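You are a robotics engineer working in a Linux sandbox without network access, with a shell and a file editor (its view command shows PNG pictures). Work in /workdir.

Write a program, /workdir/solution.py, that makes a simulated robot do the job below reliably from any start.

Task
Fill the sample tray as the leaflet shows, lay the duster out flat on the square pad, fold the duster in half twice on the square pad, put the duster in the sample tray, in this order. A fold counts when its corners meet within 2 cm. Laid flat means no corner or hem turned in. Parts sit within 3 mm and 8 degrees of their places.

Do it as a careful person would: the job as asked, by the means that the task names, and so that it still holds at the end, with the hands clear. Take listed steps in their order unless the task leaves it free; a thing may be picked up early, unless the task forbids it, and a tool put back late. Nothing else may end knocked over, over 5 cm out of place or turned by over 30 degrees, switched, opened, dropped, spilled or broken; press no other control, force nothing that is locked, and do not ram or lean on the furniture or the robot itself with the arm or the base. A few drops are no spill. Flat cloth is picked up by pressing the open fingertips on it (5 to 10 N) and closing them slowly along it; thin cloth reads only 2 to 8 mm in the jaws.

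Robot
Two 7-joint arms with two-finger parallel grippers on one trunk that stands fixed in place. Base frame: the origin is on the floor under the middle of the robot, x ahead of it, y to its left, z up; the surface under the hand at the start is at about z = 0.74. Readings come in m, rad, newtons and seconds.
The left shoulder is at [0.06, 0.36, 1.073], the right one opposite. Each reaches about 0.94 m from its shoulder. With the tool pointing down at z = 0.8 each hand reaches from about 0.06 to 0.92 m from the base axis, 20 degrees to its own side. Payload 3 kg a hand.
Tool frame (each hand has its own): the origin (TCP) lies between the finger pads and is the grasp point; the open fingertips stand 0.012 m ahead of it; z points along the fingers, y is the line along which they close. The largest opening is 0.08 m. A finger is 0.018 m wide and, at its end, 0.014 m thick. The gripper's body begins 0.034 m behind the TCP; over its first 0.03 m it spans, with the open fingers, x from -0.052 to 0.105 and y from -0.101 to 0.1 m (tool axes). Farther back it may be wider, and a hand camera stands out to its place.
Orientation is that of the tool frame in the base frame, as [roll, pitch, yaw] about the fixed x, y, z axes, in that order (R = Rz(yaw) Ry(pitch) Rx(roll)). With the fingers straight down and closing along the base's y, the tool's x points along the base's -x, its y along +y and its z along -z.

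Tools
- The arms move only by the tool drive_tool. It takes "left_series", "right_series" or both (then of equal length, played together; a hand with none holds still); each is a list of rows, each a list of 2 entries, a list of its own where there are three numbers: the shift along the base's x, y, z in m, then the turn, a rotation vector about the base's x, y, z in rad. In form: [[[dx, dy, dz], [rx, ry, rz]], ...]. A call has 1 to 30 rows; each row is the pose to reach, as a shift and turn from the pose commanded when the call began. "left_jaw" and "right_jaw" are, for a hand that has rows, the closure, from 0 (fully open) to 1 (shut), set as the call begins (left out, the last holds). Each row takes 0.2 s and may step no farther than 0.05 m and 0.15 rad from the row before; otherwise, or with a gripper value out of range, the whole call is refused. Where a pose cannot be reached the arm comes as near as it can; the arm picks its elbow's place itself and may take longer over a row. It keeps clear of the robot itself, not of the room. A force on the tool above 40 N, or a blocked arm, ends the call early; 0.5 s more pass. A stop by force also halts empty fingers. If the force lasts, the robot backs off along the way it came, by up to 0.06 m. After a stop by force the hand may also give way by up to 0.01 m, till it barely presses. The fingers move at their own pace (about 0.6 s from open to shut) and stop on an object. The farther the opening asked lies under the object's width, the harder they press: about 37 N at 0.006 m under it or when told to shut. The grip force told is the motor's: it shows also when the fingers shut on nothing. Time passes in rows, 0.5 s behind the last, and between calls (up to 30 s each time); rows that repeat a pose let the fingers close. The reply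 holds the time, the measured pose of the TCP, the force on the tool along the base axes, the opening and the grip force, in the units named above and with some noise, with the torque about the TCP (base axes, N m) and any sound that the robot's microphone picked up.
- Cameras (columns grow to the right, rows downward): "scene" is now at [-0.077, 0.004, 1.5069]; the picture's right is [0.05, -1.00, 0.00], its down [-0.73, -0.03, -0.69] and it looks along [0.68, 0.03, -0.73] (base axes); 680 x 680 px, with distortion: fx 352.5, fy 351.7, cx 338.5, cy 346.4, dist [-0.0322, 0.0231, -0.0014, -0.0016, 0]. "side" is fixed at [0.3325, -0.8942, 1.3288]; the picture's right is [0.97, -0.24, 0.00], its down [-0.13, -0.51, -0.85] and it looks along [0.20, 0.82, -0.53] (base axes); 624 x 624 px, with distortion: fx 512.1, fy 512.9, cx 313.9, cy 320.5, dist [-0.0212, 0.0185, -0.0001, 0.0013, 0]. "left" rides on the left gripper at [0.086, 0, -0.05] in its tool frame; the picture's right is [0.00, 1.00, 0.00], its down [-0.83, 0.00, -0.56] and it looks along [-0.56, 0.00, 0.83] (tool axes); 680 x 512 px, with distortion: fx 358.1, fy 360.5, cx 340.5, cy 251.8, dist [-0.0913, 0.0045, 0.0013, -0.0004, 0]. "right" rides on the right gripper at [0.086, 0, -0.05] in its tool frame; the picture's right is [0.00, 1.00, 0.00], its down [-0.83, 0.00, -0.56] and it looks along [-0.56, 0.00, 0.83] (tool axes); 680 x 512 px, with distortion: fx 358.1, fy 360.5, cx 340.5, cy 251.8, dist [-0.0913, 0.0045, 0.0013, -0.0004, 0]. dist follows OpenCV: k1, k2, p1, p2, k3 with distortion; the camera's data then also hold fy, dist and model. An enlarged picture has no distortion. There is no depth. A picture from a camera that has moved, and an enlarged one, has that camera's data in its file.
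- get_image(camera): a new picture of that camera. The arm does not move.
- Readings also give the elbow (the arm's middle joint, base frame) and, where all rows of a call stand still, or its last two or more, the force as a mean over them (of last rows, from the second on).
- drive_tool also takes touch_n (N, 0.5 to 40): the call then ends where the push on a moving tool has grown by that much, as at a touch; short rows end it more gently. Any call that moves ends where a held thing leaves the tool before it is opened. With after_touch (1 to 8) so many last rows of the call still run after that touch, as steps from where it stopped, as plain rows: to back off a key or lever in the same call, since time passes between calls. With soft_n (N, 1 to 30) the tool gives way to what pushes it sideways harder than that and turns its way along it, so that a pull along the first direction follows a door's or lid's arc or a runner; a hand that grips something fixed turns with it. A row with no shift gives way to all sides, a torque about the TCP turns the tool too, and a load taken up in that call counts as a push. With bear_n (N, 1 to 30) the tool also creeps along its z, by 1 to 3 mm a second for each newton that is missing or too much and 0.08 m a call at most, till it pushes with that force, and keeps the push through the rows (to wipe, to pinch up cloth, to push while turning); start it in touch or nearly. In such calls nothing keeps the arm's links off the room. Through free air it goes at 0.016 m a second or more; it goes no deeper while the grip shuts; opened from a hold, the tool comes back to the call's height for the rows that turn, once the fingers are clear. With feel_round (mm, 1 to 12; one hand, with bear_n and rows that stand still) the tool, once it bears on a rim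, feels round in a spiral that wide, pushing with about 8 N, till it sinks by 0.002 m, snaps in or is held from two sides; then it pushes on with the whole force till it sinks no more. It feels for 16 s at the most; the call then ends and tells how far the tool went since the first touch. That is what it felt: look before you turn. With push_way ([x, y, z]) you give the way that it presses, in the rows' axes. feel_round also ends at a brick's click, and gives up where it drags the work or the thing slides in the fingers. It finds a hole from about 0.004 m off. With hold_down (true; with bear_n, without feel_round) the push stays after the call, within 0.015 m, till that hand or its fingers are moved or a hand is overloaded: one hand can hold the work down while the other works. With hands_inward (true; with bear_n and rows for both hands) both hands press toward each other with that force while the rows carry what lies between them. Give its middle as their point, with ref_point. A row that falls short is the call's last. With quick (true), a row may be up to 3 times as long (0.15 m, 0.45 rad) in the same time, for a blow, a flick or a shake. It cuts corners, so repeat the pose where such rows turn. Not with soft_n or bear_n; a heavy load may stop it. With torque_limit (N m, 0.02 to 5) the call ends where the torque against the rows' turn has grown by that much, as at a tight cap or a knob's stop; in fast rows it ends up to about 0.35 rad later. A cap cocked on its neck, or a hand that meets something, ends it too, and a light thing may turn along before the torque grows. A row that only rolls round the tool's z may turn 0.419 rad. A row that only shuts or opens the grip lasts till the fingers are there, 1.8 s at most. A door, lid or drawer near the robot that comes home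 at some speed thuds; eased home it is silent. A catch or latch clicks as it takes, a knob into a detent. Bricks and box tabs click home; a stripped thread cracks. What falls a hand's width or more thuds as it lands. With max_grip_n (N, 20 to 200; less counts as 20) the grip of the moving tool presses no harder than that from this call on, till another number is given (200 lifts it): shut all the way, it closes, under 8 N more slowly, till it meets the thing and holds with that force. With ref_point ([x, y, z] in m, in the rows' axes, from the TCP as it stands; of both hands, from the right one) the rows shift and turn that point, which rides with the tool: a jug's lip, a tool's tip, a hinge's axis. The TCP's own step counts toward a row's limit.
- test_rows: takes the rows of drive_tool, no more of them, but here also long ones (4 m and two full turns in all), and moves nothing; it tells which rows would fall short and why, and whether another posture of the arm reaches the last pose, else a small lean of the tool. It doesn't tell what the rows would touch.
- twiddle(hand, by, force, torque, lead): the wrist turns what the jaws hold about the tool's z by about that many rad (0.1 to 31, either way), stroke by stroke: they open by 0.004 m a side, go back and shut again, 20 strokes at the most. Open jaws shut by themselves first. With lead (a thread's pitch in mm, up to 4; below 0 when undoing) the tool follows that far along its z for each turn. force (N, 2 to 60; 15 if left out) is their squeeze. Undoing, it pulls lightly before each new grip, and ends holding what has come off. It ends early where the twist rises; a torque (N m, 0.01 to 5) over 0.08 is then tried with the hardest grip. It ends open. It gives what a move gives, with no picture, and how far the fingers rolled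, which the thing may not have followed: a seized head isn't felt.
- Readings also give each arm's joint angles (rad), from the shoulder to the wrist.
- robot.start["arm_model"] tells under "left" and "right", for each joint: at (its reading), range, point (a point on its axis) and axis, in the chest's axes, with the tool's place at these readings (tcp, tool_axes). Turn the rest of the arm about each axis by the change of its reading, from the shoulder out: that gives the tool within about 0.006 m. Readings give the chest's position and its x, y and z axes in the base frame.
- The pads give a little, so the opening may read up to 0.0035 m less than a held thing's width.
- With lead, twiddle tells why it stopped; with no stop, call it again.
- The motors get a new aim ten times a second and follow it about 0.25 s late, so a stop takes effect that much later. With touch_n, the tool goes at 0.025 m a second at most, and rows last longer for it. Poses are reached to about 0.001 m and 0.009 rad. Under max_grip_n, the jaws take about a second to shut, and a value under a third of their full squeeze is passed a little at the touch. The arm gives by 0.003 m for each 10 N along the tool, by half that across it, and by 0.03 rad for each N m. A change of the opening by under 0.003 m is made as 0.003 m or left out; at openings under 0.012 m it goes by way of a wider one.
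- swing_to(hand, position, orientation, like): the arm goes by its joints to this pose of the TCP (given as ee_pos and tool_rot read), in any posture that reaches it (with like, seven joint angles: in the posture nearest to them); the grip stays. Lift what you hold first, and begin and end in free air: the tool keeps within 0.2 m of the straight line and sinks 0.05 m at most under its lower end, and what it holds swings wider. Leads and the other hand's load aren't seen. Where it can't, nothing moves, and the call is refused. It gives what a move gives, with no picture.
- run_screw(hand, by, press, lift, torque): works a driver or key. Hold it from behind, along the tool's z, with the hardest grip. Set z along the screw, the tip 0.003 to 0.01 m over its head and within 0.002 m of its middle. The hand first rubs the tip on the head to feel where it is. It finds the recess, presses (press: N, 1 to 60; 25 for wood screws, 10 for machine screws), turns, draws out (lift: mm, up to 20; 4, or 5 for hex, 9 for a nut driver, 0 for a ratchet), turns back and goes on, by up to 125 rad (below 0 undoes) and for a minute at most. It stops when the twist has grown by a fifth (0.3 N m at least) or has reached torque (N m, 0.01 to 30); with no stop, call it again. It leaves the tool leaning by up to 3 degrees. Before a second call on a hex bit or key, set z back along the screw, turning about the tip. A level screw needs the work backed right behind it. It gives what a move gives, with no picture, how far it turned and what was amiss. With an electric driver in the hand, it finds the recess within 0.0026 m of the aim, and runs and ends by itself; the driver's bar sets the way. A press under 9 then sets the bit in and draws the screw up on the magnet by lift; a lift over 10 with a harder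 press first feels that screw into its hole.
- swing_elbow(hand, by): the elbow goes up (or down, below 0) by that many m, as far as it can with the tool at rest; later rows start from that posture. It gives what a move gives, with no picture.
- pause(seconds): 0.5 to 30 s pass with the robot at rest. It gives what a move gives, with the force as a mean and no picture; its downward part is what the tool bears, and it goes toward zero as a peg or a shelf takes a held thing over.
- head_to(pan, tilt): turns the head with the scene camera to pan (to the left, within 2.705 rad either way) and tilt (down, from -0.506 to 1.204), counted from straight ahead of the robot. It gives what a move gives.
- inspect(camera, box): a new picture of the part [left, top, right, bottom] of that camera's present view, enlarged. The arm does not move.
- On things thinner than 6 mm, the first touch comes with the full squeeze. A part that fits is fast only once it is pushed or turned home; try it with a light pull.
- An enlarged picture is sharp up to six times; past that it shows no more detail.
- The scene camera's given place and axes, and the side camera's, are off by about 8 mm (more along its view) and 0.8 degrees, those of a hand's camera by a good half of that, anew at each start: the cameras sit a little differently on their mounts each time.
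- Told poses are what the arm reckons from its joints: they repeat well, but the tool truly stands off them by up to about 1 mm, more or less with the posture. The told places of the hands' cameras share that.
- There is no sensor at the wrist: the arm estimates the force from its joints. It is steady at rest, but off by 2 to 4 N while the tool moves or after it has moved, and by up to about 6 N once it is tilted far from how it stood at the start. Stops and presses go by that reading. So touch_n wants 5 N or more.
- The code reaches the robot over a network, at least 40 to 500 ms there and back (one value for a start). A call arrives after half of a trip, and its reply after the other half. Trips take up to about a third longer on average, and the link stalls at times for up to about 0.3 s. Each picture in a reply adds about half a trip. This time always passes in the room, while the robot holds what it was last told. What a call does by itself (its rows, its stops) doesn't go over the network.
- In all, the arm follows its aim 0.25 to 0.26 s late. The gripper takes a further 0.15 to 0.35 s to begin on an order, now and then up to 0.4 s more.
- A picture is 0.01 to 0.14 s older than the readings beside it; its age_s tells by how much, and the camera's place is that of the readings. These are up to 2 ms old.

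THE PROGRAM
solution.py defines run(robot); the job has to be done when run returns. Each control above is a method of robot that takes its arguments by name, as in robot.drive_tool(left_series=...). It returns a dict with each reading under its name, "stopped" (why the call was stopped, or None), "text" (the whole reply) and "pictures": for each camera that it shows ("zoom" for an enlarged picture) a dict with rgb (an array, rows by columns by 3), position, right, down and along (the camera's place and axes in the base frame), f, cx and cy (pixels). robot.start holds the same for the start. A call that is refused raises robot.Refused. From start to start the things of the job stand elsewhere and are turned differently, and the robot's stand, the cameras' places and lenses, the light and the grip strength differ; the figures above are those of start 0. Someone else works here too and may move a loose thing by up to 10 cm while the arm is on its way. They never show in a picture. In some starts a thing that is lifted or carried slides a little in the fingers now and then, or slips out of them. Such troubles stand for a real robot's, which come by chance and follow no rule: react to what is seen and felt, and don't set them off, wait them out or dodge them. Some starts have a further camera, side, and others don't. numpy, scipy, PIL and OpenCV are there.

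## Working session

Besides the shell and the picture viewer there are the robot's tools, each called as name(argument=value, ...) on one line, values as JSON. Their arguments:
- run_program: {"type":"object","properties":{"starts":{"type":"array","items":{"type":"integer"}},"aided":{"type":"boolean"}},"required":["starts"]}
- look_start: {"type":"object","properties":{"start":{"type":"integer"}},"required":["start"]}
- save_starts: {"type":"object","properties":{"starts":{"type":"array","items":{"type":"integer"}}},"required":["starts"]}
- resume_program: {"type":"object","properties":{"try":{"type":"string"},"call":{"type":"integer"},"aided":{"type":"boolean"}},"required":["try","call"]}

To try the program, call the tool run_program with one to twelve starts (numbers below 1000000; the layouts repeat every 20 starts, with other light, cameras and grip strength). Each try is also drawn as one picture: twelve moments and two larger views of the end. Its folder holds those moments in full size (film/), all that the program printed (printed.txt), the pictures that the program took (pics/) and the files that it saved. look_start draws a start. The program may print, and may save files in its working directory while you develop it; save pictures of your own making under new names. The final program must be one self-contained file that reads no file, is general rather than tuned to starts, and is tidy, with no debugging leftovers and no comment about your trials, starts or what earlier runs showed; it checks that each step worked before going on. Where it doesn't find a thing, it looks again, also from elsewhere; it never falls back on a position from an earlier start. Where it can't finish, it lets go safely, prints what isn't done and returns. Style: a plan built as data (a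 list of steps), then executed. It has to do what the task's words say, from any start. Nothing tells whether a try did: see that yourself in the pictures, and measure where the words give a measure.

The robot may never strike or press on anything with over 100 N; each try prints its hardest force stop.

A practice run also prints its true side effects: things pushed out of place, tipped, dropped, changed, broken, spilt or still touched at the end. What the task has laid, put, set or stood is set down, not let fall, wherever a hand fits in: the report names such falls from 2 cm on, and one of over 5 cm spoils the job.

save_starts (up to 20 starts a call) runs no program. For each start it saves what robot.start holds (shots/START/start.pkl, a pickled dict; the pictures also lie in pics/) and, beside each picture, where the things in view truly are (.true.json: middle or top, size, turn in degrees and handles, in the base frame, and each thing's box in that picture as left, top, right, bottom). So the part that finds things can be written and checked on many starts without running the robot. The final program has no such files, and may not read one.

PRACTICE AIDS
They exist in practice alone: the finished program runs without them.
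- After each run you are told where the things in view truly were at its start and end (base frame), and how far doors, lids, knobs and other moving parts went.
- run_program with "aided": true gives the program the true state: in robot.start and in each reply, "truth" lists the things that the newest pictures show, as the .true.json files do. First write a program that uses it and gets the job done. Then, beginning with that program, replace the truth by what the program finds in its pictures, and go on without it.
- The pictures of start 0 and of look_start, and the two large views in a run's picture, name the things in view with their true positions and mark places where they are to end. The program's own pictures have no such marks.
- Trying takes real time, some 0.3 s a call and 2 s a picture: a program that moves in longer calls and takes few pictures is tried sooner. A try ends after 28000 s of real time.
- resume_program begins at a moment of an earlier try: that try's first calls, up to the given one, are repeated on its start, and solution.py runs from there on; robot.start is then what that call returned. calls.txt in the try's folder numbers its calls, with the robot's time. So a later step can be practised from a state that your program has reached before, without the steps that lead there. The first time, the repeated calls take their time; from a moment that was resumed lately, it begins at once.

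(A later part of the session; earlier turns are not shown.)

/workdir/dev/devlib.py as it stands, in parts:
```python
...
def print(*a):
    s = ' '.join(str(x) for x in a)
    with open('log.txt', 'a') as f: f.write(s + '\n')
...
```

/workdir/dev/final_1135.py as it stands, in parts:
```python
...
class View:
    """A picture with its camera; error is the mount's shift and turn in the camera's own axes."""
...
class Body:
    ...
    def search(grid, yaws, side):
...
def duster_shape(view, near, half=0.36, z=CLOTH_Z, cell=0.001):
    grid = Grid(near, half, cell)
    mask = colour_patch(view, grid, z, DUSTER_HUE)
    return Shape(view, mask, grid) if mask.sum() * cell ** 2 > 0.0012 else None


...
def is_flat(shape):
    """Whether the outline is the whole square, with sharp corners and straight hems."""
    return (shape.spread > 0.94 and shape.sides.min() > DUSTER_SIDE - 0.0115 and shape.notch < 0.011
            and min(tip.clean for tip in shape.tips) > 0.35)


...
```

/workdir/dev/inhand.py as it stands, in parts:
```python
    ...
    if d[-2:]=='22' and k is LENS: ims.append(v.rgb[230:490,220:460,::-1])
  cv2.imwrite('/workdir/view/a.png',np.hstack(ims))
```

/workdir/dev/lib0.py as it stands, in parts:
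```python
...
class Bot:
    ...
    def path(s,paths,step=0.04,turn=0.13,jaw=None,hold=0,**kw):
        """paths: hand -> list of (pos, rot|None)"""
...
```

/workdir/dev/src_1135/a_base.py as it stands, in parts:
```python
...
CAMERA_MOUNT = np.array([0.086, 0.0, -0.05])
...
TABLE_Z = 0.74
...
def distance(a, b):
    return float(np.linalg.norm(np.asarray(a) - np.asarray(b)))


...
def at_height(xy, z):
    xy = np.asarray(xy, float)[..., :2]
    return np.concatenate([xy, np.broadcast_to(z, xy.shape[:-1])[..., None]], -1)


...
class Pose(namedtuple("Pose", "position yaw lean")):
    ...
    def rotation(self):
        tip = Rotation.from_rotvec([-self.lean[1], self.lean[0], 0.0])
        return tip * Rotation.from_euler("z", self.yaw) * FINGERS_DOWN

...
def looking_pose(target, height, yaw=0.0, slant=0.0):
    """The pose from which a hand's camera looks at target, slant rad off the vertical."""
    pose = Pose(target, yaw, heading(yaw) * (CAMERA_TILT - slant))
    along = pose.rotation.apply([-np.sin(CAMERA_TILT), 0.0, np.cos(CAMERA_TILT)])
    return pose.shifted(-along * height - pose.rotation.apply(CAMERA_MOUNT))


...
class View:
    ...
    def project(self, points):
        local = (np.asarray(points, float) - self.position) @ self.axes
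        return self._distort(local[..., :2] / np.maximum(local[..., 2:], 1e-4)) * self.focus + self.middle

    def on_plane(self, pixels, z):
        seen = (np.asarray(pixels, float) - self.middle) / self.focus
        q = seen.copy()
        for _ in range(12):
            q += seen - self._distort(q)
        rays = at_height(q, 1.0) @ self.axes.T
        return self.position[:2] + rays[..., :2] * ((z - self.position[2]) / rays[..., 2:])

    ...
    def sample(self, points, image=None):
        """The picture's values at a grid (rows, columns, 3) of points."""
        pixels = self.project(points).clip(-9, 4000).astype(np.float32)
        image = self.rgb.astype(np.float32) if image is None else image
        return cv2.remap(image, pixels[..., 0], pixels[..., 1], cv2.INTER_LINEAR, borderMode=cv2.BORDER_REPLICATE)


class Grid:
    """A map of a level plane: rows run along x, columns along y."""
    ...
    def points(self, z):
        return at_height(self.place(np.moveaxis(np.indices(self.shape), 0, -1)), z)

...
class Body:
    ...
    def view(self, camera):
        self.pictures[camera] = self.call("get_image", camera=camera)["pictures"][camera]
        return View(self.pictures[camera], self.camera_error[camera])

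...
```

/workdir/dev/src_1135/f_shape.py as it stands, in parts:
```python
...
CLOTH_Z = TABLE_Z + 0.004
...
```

```bash
cd /workdir/dev; cat > rp.py <<'E'
# replay the outline finder on the overhead pictures of an unaided try
import sys,glob,json,re,os
import numpy as np
exec(open('/workdir/dev/final_1135.py').read())
PADS={200:(.6,.225),201:(.5,.225),202:(.55,.125),203:(.6,.075),204:(.6,.075),205:(.45,.175),206:(.5,.175),207:(.65,.125),208:(.6,.075),209:(.5,.025),210:(.45,.125),211:(.6,-.025)}
def load(f):
    p=json.load(open(f)); p['rgb']=cv2.imread(f[:-5]+'.png')[...,::-1].copy(); return p
def shapes(n):
    d=f'/workdir/runs/072_start{n}'
    T={int(l.split()[0]):float(l.split()[1]) for l in open(d+'/calls.txt') if l[0].isdigit()}
    t0=float(re.search(r'At (\d+) s: lay the',open(d+'/printed.txt').read())[1])
    for f in sorted(glob.glob(d+'/pics/*_left.json'),key=lambda f:int(os.path.basename(f).split('_')[0])):
        k=int(os.path.basename(f).split('_')[0])
        if T.get(k,0)<t0: continue
        j=json.load(open(f))
        if j['position'][2]<1.15: continue
        v=View(load(f)); s=duster_shape(v,np.array(PADS[n]))
        if s: yield k,T[k],s,f
if __name__=='__main__':
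  import pickle
  for n in map(int,sys.argv[1:]):
    out=[]
    for k,t,s,f in shapes(n):
        out.append((k,t,f))
        print(n,k,'t%.0f'%t,'%.3f'%s.spread,(s.sides*1000).round().astype(int),' '.join('%.1f'%x.clean for x in s.tips),'n%.0f'%(s.notch*1000),'FLAT' if is_flat(s) else '')
E
cat ../runs/072_start201/pics/006_right.json | head -c 600; echo; (python3 rp.py 201 > /tmp/201.txt &  python3 rp.py 206 > /tmp/206.txt; wait); awk '{t=substr($3,2)+0; if(t>1670) print}' /tmp/201.txt; awk '{t=substr($3,2)+0; if(t>1500) print}' /tmp/206.txt
```

```text
{"position": [0.4183, -0.0563, 0.9964], "right": [0.8902, 0.4556, 0.0006], "down": [0.446, -0.8716, 0.2031], "along": [0.0931, -0.1805, -0.9791], "f": 358.1, "cx": 340.5, "cy": 251.8, "fy": 360.5, "dist": [-0.0913, 0.0045, 0.0013, -0.0004, 0], "model": "radial", "age_s": 0.044}
201 1002 t1716 0.520 [139 268 128 280] 0.8 0.6 0.8 0.8 n4 
201 1037 t1788 0.284 [143 137 132 138] 0.9 0.8 0.0 0.8 n1 
201 1047 t1804 0.285 [142 145 125 137] 0.7 0.9 0.0 0.9 n2 
201 1062 t1833 0.213 [131  83 109 160] 0.7 0.0 0.0 0.1 n8 
201 1078 t1871 0.336 [147 186  42 251] 0.0 0.4 0.0 0.0 n9 
201 1104 t1924 0.444 [  0 367 104 312] 0.0 0.0 0.0 0.0 n13 
201 1121 t1962 0.342 [141 257  49 247] 0.6 0.6 0.7 0.4 n17 
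201 1147 t2019 0.510 [ 39 317  47 321] 0.0 0.1 0.1 0.4 n0 
201 1161 t2047 0.690 [213 197 262 214] 0.1 0.0 0.5 0.3 n35 
201 1177 t2074 0.593 [280 106 265 191] 0.1 0.1 0.3 0.4 n22 
201 1203 t2132 0.472 [ 10 375  37 353] 0.0 0.0 0.0 0.0 n1 
201 1229 t2189 0.391 [ 89 318  39 275] 0.0 0.0 0.0 0.1 n23 
201 1244 t2224 0.749 [254 238 215 198] 0.0 0.0 0.2 0.2 n25 
201 1269 t2274 0.453 [  0 353  42 335] 0.0 0.0 0.0 0.0 n-0 
201 1297 t2333 0.391 [  0 305  71 305] 0.0 0.0 0.5 0.0 n0 
201 1317 t2374 0.301 [  0 307  45 288] 0.0 0.0 0.0 0.0 n9 
201 1332 t2407 0.444 [151 176 144 264] 0.9 0.1 0.4 0.3 n26 
201 1357 t2463 0.336 [  0 376  16 371] 0.0 0.0 0.0 0.0 n0 
201 1385 t2520 0.408 [  0 373  45 351] 0.0 0.0 0.0 0.0 n1 
201 1400 t2557 0.256 [ 12 241  81 230] 0.0 0.0 0.7 0.0 n2 
201 1426 t2601 0.600 [ 15 370 171 270] 0.0 0.0 0.0 0.0 n6 
201 1441 t2618 0.876 [249 246 225 239] 0.0 0.4 0.0 0.2 n2 
201 1452 t2641 0.895 [253 254 233 234] 0.1 0.7 0.0 0.3 n12 
201 1466 t2667 0.925 [251 242 246 264] 0.7 0.1 0.3 0.4 n7 
201 1477 t2682 0.956 [257 258 240 263] 0.5 0.2 0.5 0.2 n5 
201 1488 t2702 0.979 [263 255 247 268] 0.4 0.1 0.4 0.0 n7 
201 1500 t2727 0.971 [256 262 247 265] 0.4 0.0 0.4 0.0 n4 
201 1511 t2743 0.981 [260 259 247 267] 0.4 0.1 0.4 0.2 n6 
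201 1524 t2761 0.971 [260 255 256 264] 0.7 0.1 0.7 0.2 n7 
201 1537 t2781 0.980 [259 259 251 272] 0.7 0.2 0.7 0.2 n7 
201 1548 t2802 0.993 [265 258 253 270] 0.8 0.4 0.9 0.2 n8 
201 1560 t2821 1.005 [271 255 269 261] 0.8 0.1 0.9 0.2 n10 
201 1575 t2842 0.993 [267 273 268 258] 0.1 0.5 0.6 0.9 n8 
201 1586 t2858 0.986 [260 272 267 264] 0.0 0.9 0.8 0.9 n6 
201 1598 t2889 1.014 [267 273 269 267] 0.1 0.8 0.6 0.9 n5 
201 1611 t2909 1.013 [263 273 268 270] 0.0 0.7 0.8 0.9 n4 
201 1624 t2930 1.017 [264 273 269 270] 0.0 0.8 0.7 0.9 n3 
201 1635 t2950 1.016 [273 274 268 259] 0.1 0.7 0.8 0.9 n9 
201 1646 t2966 0.997 [262 272 266 267] 0.0 0.8 0.8 0.9 n5 
201 1657 t2981 1.013 [273 273 268 259] 0.1 0.8 0.8 0.9 n9 
206 848 t1525 0.997 [263 270 267 263] 0.8 0.8 0.7 0.7 n3 FLAT
206 879 t1584 0.509 [134 266 131 277] 0.9 0.5 0.9 0.8 n8 
206 921 t1674 0.287 [ 47 225 126 269] 0.6 0.6 0.2 0.3 n42 
206 936 t1707 0.234 [129 159  40 179] 0.6 0.4 0.0 0.4 n1 
206 951 t1743 0.380 [117 203 120 214] 0.0 0.1 0.0 0.2 n22 
206 979 t1798 0.493 [ 29 331  35 334] 0.1 0.0 0.0 0.0 n4 
206 993 t1827 0.745 [260 222 251 170] 0.3 0.0 0.9 0.1 n7 
206 1008 t1855 0.741 [267 170 258 220] 0.0 0.5 0.1 0.8 n10 
206 1033 t1897 0.464 [ 17 349  26 367] 0.0 0.0 0.0 0.0 n-0 
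206 1049 t1939 0.449 [144 281  35 231] 0.2 0.7 0.0 0.0 n4 
206 1064 t1968 0.371 [140 273  42 234] 0.8 0.8 0.0 0.2 n18 
206 1079 t2000 0.323 [ 92 203  70 244] 0.0 0.0 0.0 0.0 n22 
206 1081 t2006 0.327 [ 88 206  71 243] 0.0 0.0 0.0 0.0 n22 
206 1097 t2041 0.343 [ 79 242  55 265] 0.0 0.0 0.0 0.5 n12 
206 1124 t2099 0.421 [ 71 263 167 234] 0.1 0.0 0.0 0.9 n30 
206 1139 t2129 0.304 [104 213  29 214] 0.2 0.0 0.0 0.1 n3 
206 1156 t2163 0.261 [111 196 104 189] 0.2 0.1 0.0 0.7 n22 
206 1171 t2198 0.355 [132 134 149 220] 0.3 0.0 0.0 0.0 n16 
206 1175 t2208 0.355 [131 130 153 218] 0.3 0.0 0.0 0.0 n17 
206 1189 t2241 0.325 [115 238  26 229] 0.0 0.9 0.3 0.0 n8 
206 1207 t2277 0.350 [125 130 160 231] 0.4 0.5 0.3 0.0 n14 
206 1222 t2308 0.321 [128 224  45 282] 0.0 0.0 0.0 0.6 n23 
206 1248 t2365 0.408 [ 17 376   0 365] 0.0 0.0 0.0 0.0 n0 
206 1265 t2396 0.253 [153 150  34 227] 0.0 0.0 0.0 0.0 n14 
206 1290 t2450 0.369 [  0 368   0 368] 0.0 0.0 0.0 0.0 n0 
206 1307 t2482 0.300 [156 153 156 169] 0.0 0.0 0.0 0.2 n42 
206 1332 t2535 0.480 [ 21 362 204 250] 0.0 0.0 0.0 0.2 n8 
206 1349 t2572 0.264 [129 170  43 192] 0.0 0.0 0.0 0.0 n9 
206 1375 t2632 0.389 [ 32 354  34 352] 0.2 0.1 0.0 0.0 n4 
206 1400 t2682 0.356 [  0 351  32 352] 0.1 0.1 0.0 0.1 n7 
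206 1418 t2717 0.259 [117 206  76 225] 0.1 0.0 0.0 0.0 n34 
206 1434 t2751 0.337 [ 36 269  17 266] 0.0 0.0 0.0 0.0 n2 
206 1451 t2784 0.309 [145 147  79 182] 0.2 0.3 0.0 0.0 n8 
206 1453 t2790 0.309 [ 46 218  81 184] 0.0 0.0 0.0 0.0 n-1 
206 1469 t2829 0.262 [ 90 154  70 174] 0.0 0.1 0.1 0.1 n7 
206 1486 t2860 0.294 [ 70 281  93 207] 0.0 0.7 0.0 0.0 n8 
206 1502 t2896 0.305 [ 48 257  86 253] 0.0 0.0 0.0 0.3 n9 
206 1506 t2905 0.306 [ 48 255  93 253] 0.1 0.0 0.0 0.3 n9 
206 1520 t2925 0.305 [182 280  54 198] 0.0 0.0 0.1 0.1 n37 
206 1535 t2944 0.246 [ 50 234  40 220] 0.4 0.2 0.0 0.0 n6 
206 1560 t2994 0.481 [ 51 326  48 336] 0.0 0.0 0.0 0.5 n2 
206 1575 t3016 0.891 [207 244 261 236] 0.9 0.1 0.2 0.0 n12 
```

```bash
cd /workdir/dev; for p in "204 208" "203 207" "202 210" "211 205" "200 209"; do set -- $p; python3 rp.py $1 > /tmp/$1.txt & python3 rp.py $2 > /tmp/$2.txt; wait; done; for n in 200 201 202 203 204 205 206 207 208 209 210 211; do echo "$n: $(awk '{printf "%s%s ", substr($4,3,2)=="" ? "" : ($4>=0.995? "99":substr($4,3,2)), ($NF=="FLAT"?"F@"substr($3,2):"")}' /tmp/$n.txt)"; done; cat > mont.py <<'E'
from rp import *
n=int(sys.argv[1]); a,b=map(float,sys.argv[2:4]); ims=[]
for l in open(f'/tmp/{n}.txt'):
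    k,t=int(l.split()[1]),float(l.split()[2][1:])
    if a<=t<=b:
        v=View(load(glob.glob(f'/workdir/runs/072_start{n}/pics/{k:03d}_left.json')[0])); s=duster_shape(v,np.array(PADS[n]))
        g=Grid(s.frame[:2],0.2,0.0016); im=np.ascontiguousarray(v.sample(g.points(CLOTH_Z))[::-1,::-1]).astype(np.uint8)
        cv2.putText(im,f'{k} {s.spread:.2f}',(3,14),0,0.5,(0,0,255),1); ims.append(im)
ims=ims[:24]
while len(ims)%6: ims.append(ims[0]*0)
cv2.imwrite('/workdir/view/'+sys.argv[4]+'.png',np.vstack([np.hstack(ims[i:i+6]) for i in range(0,len(ims),6)])[...,::-1])
E
python3 mont.py 206 1580 2500 a & python3 mont.py 204 300 1250 b; wait
```

```text
200: 35 58 86 87 88 99F@522 50 
201: 36 42 35 60 94 99F@546 99F@568 53 27 19 20 43 34 27 34 48 99 99 99 99F@1158 55 83 99 99 99 99 99 99 99 99 99 99 99 99 99 99 99 99F@1634 99F@1654 52 28 28 21 33 44 34 51 69 59 47 39 74 45 39 30 44 33 40 25 60 87 89 92 95 97 97 98 97 98 99 99 99 98 99 99 99 99 99 99 
202: 33 34 49 46 48 50 24 45 93 93 94 93 94 94F@792 48 78 95 95F@970 48 25 20 30 48 89 91 90 92 92 94 92 92 92 92 93 94 47 25 25 19 39 40 68 80 82 86 86 86 85 85 88 89 92 93 93 93 92 93 94 94F@2211 48 
203: 28 36 35 51 95 97 98 99 98 99 99 99 99 99 99 99 99 99 99 99F@896 51 
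204: 25 28 47 41 53 48 41 28 27 42 35 28 23 23 40 35 40 41 84 87 89 89 89 89 89 90 91 91 92 91 92 91 92 91 91 91 92 92 93 93 93 93 93 47 
205: 36 40 78 82 81 90 91 90 92 92 46 
206: 35 35 42 31 46 98 99F@558 98F@575 99F@599 50 27 26 23 31 43 44 41 20 47 87 95 97 99 99F@1103 51 51 29 33 26 31 52 63 93 97 99 99F@1525 50 28 23 38 49 74 74 46 44 37 32 32 34 42 30 26 35 35 32 35 32 40 25 36 30 48 26 38 35 25 33 30 30 26 29 30 30 30 24 48 89 
207: 35 47 79 96F@478 96F@494 97F@510 49 26 19 32 49 79 79 29 37 45 51 43 79 90 91 95 95 95 95 95 96 95 96 95 96 97 96 96 97 96 96 96 97 97F@1626 47 69 93 95 96F@1799 49 25 25 21 38 28 28 33 43 41 41 21 42 79 91 94 95 95 95 95 96 96 95 95F@2575 95F@2593 48 
208: 29 32 35 91 97 98 97 99 99 99 99 92 92 99 99 99 99 99 99 99 99 99 99 99 99 99 99 99 99 99F@978 51 
209: 35 63 97F@453 99F@472 49 
210: 34 25 44 66 88 89 94 94 95 95F@658 95F@674 49 25 25 26 40 47 42 35 41 55 90 94 95 95F@1229 96F@1249 47 
211: 39 68 93 97F@572 98F@599 48 25 19 48 87 95 96 97 97F@1030 49 
```

View /workdir/view/a.png

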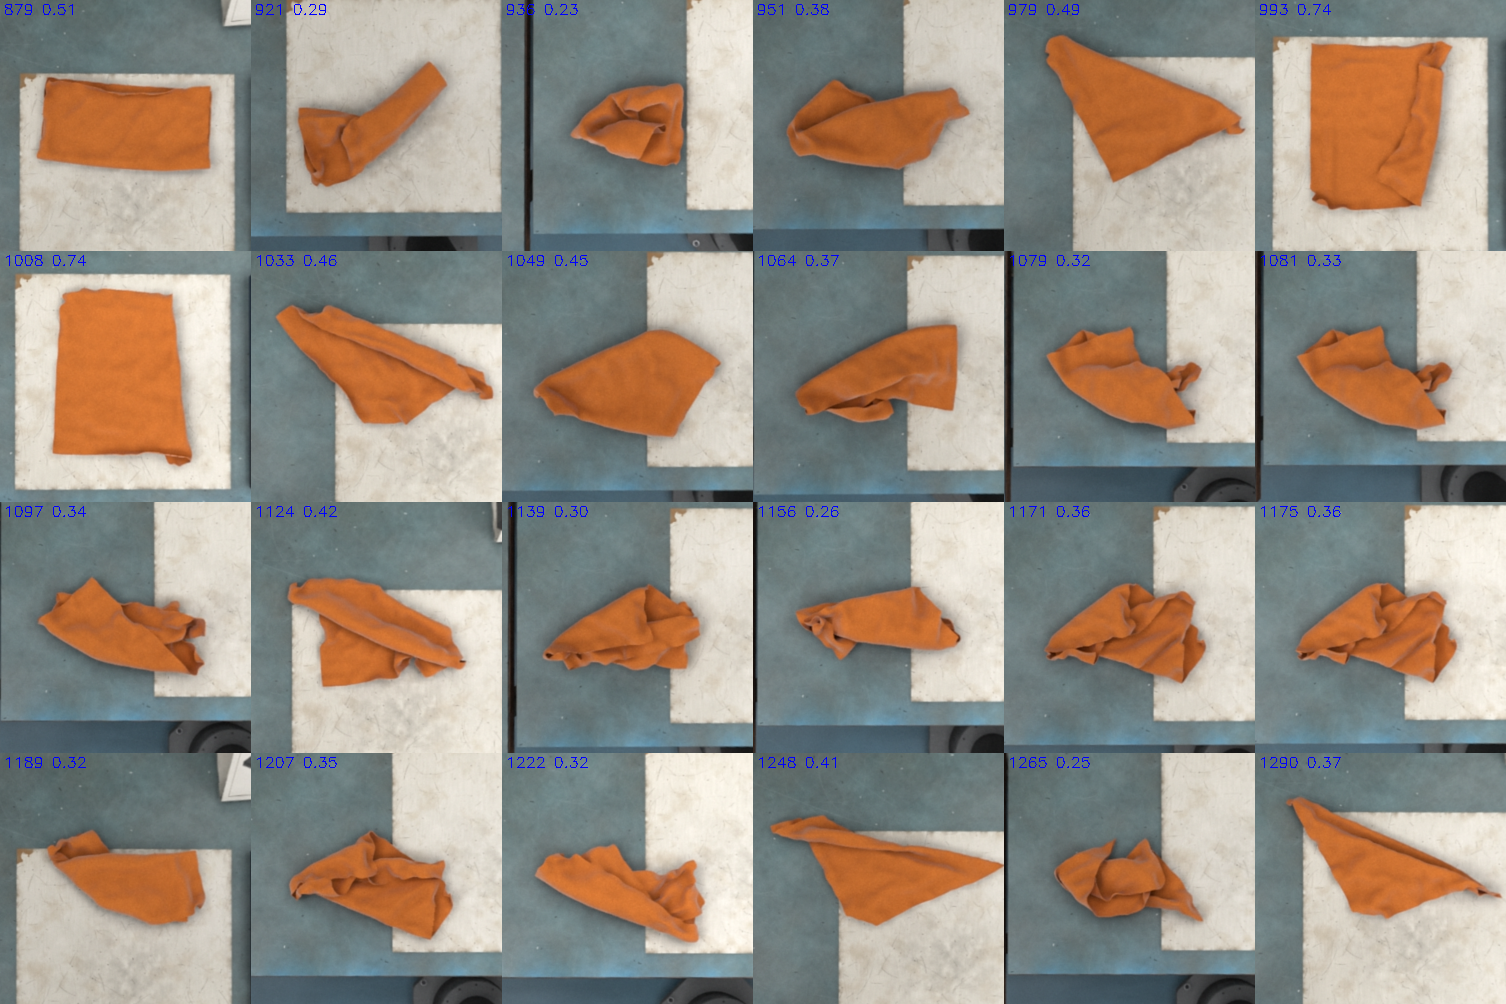

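View /workdir/view/b.png

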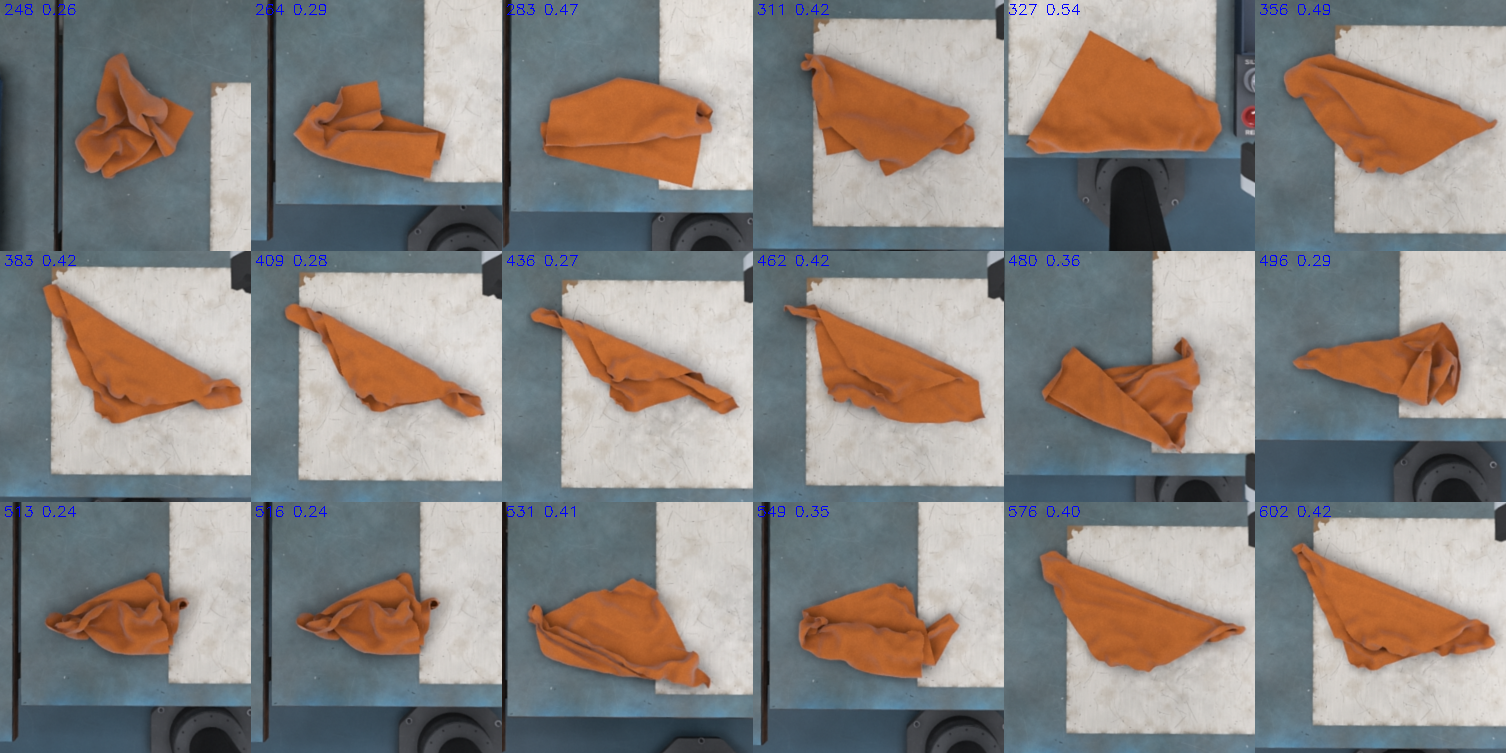

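```bash
cd /workdir/dev; cat > tr.py <<'E'
from rp import *
def trails(n):
    d=f'/workdir/runs/072_start{n}'
    T={int(l.split()[0]):float(l.split()[1]) for l in open(d+'/calls.txt') if l[0].isdigit()}
    t0=float(re.search(r'At (\d+) s: lay the',open(d+'/printed.txt').read())[1]); pad=PADS[n]
    far=max(pad[1]-0.1,0); held=np.array([np.clip(pad[0]-0.05,0.43,0.52-0.3*far),pad[1]-0.25*far+0.32])
    want=looking_pose(at_height(held-[0,0.27],TABLE_Z),0.30,np.pi/2,0.35); cam=want.position+want.rotation.apply(CAMERA_MOUNT)
    for f in sorted(glob.glob(d+'/pics/*_right.json'),key=lambda f:int(os.path.basename(f).split('_')[0])):
        k=int(os.path.basename(f).split('_')[0])
        if T.get(k,0)<t0 or distance(json.load(open(f))['position'],cam)>0.03: continue
        v=View(load(f)); s=duster_shape(v,held-[0,0.2],0.25)
        yield k,T[k],v,s,held
if __name__=='__main__':
  ims=[]
  for n in map(int,sys.argv[2:]):
    o=''
    for k,t,v,s,held in trails(n):
        i=np.argmax(np.linalg.norm(s.points-held,axis=1)); L=distance(s.points[i],held); o+=' %d:%.0f'%(k,L*1000)
        im=v.rgb.copy(); cv2.circle(im,tuple(int(x) for x in v.project(at_height(s.points[i],CLOTH_Z))),8,(0,0,255),3)
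        im=cv2.resize(im,None,fx=.37,fy=.37,interpolation=cv2.INTER_AREA); cv2.putText(im,f'{n} {k} {L*1000:.0f}',(3,14),0,0.5,(0,0,255),2); ims.append(im)
    print(n,o)
  ims=ims[:36]
  while len(ims)%6: ims.append(ims[0]*0)
  cv2.imwrite('/workdir/view/'+sys.argv[1]+'.png',np.vstack([np.hstack(ims[i:i+6]) for i in range(0,len(ims),6)])[...,::-1])
E
python3 tr.py a 206 & python3 tr.py b 204 201 200 202 203 205 207 208 209 210 211; wait
```

```text
206  243:257 287:213 303:331 457:98 473:233 489:217 524:122 542:317 680:216 696:279 722:211 739:300 779:239 930:138 945:229 963:285 1017:288 1043:235 1058:220 1073:188 1090:199 1108:242 1133:164 1150:200 1165:204 1201:223 1216:226 1231:280 1259:205 1274:324 1301:194 1316:317 1343:169 1358:313 1384:254 1412:197 1428:215 1445:189 1463:142 1480:213 1496:218 1529:191 1544:300
204  258:191 277:242 294:267 339:293 366:325 392:313 419:318 445:316 474:229 489:248 507:187 525:245 543:217 560:302 586:316
201  266:252 294:216 310:249 501:131 517:234 535:264 562:213 578:234 595:304 1056:126 1072:221 1088:289 1115:234 1130:276 1187:289 1213:278 1253:275 1280:247 1326:228 1341:309 1368:301 1394:198 1410:314
200  253:258
202  294:243 310:296 385:195 401:296 731:221 747:283 1003:103 1018:219 1034:320
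203  263:220 280:303 307:293
205  334:248
207  256:254 462:195 478:294 534:286 576:286 602:318 1100:145 1115:244 1130:223 1150:202 1166:313 1214:260 1239:163 1255:283
208  265:282 293:284
209  252:273
210  258:265 289:249 498:159 514:279 559:257 602:239 618:249
211  255:245 404:151 422:304
```

View /workdir/view/a.png

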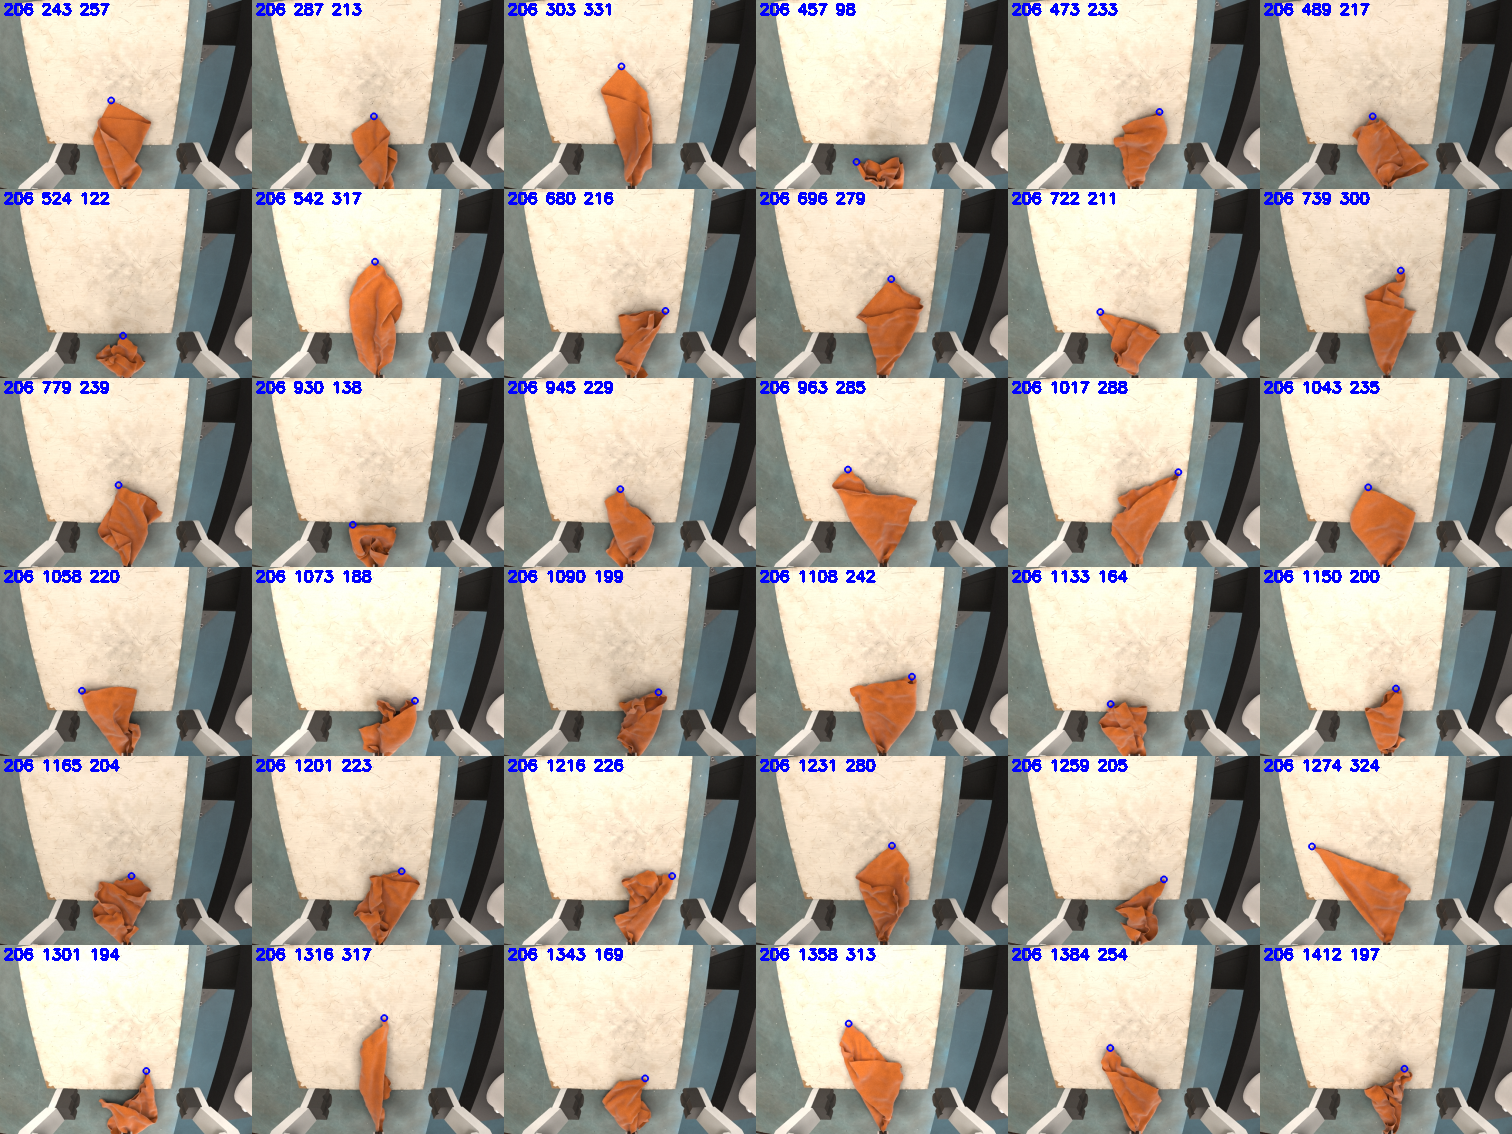

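```bash
cd /workdir/dev; cat > ver.py <<'E'
from rp import *
OK=[200,202,203,204,205,207,208,209,210,211]
flat=[];zs=[]
for n in OK:
    d=f'/workdir/runs/072_start{n}'; P=open(d+'/printed.txt').read()
    T={int(l.split()[0]):float(l.split()[1]) for l in open(d+'/calls.txt') if l[0].isdigit()}
    t1=float(re.findall(r'At (\d+) s: fold the duster in half\.',P)[-1])
    ks=[int(l.split()[1]) for l in open(f'/tmp/{n}.txt')]
    k=max(k for k in ks if T[k]<=t1+1)
    v=View(load(f'{d}/pics/{k:03d}_left.json')); g=Grid(PADS[n],0.185,0.001)
    im=np.ascontiguousarray(v.sample(g.points(CLOTH_Z))[::-1,::-1]).astype(np.uint8); cv2.putText(im,f'{n}',(3,14),0,0.5,(0,0,255),2); flat.append(im)
    row=[]
    for f in sorted(glob.glob(d+'/pics/*zoom*.json'),key=lambda f:int(os.path.basename(f).split('_')[0])):
        k=int(os.path.basename(f).split('_')[0]); j=json.load(open(f))
        if T[k]>t1 and j['position'][2]<1.2:
            v=View(load(f)); c=v.on_plane(v.size/2,0.748); g=Grid(c,0.045,0.0005)
            im=np.ascontiguousarray(v.sample(g.points(0.748))[::-1,::-1]).astype(np.uint8)
            cv2.line(im,(5,174),(45,174),(0,0,255),2); cv2.putText(im,f'{n}',(3,14),0,0.5,(0,0,255),1); row.append(im)
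    zs.append(np.hstack(row[-4:]))
cv2.imwrite('/workdir/view/a.png',np.vstack([np.hstack(flat[:5]),np.hstack(flat[5:])])[...,::-1])
cv2.imwrite('/workdir/view/b.png',np.hstack([np.vstack(zs[:5]),np.vstack(zs[5:])])[...,::-1])
E
python3 ver.py
```

```text
Traceback (most recent call last):
  File "/workdir/dev/ver.py", line 15, in <module>
    if T[k]>t1 and j['position'][2]<1.2:
       ~^^^
KeyError: 399
```

View /workdir/view/a.png

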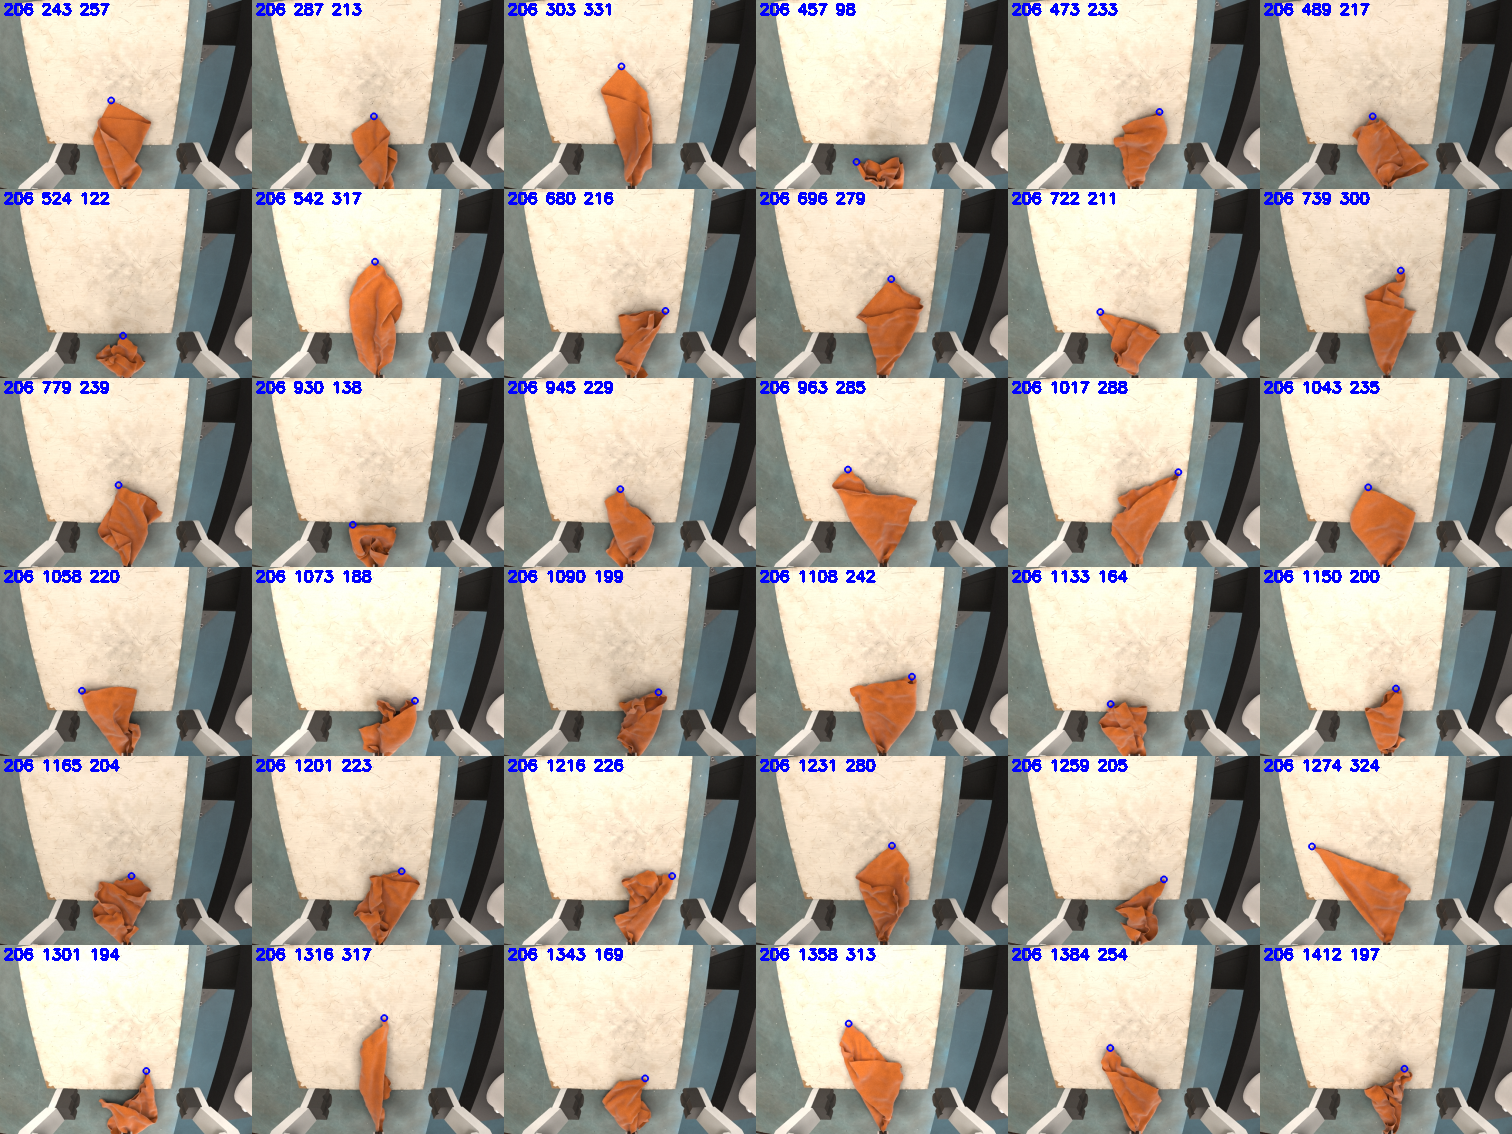

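View /workdir/view/b.png

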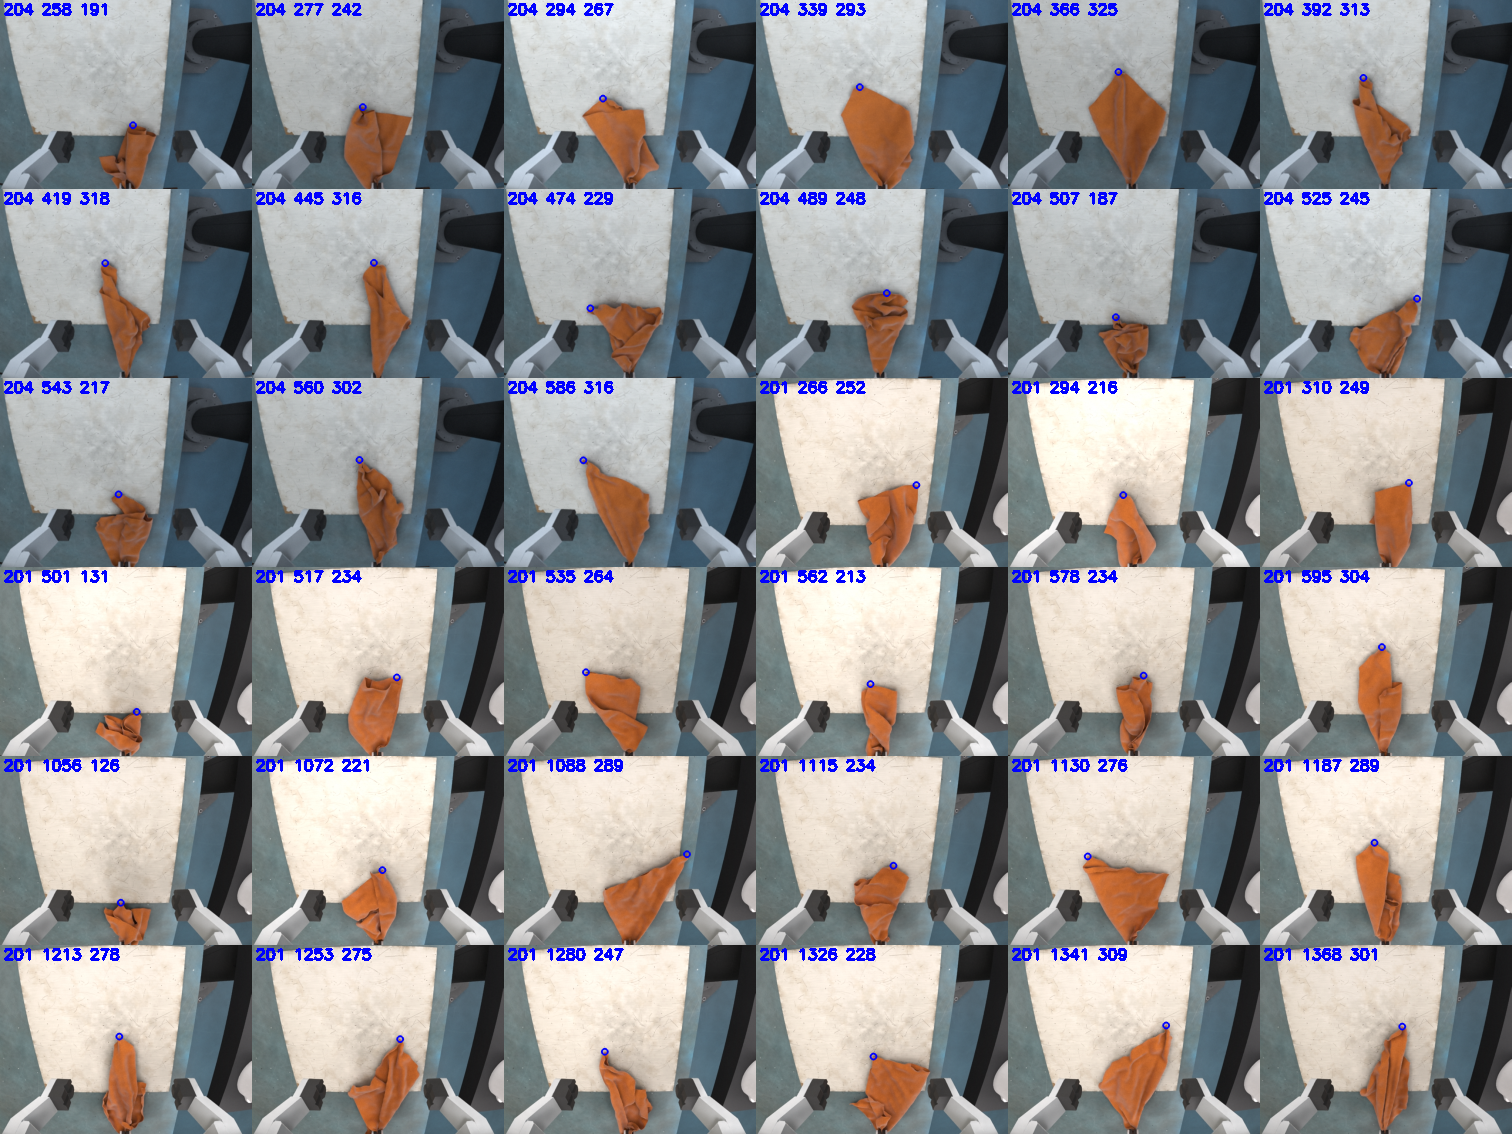

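```bash
cd /workdir/dev; cat > ver.py <<'E'
from rp import *
OK=[200,202,203,204,205,207,208,209,210,211]
flat=[];zs=[]
for n in OK:
    d=f'/workdir/runs/072_start{n}'; P=open(d+'/printed.txt').read()
    ts=[float(l.split()[1]) for l in open(d+'/calls.txt') if 'get_image' in l or 'inspect' in l]
    fs=sorted((f for f in glob.glob(d+'/pics/*.json') if '/000_' not in f),key=lambda f:int(os.path.basename(f).split('_')[0]))
    assert len(ts)==len(fs),(len(ts),len(fs))
    t1=float(re.findall(r'At (\d+) s: fold the duster in half\.',P)[-1])
    f=[f for t,f in zip(ts,fs) if t<=t1+1 and json.load(open(f))['position'][2]>1.12 and 'scene' not in f][-1]
    v=View(load(f)); g=Grid(PADS[n],0.185,0.001)
    im=np.ascontiguousarray(v.sample(g.points(CLOTH_Z))[::-1,::-1]).astype(np.uint8); cv2.putText(im,f'{n}',(3,14),0,0.5,(0,0,255),2); flat.append(im)
    row=[]
    for t,f in zip(ts,fs):
        if t>t1 and 'zoom' in f and json.load(open(f))['position'][2]<1.2:
            v=View(load(f)); c=v.on_plane(v.size/2,0.748); g=Grid(c,0.045,0.0005)
            im=np.ascontiguousarray(v.sample(g.points(0.748))[::-1,::-1]).astype(np.uint8)
            cv2.line(im,(5,174),(45,174),(0,0,255),2); cv2.putText(im,f'{n}',(3,14),0,0.5,(0,0,255),1); row.append(im)
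    zs.append(np.hstack(row[-4:]))
cv2.imwrite('/workdir/view/a.png',np.vstack([np.hstack(flat[:5]),np.hstack(flat[5:])])[...,::-1])
cv2.imwrite('/workdir/view/b.png',np.hstack([np.vstack(zs[:5]),np.vstack(zs[5:])])[...,::-1])
print('ok')
E
python3 ver.py
```

```text
ok
```

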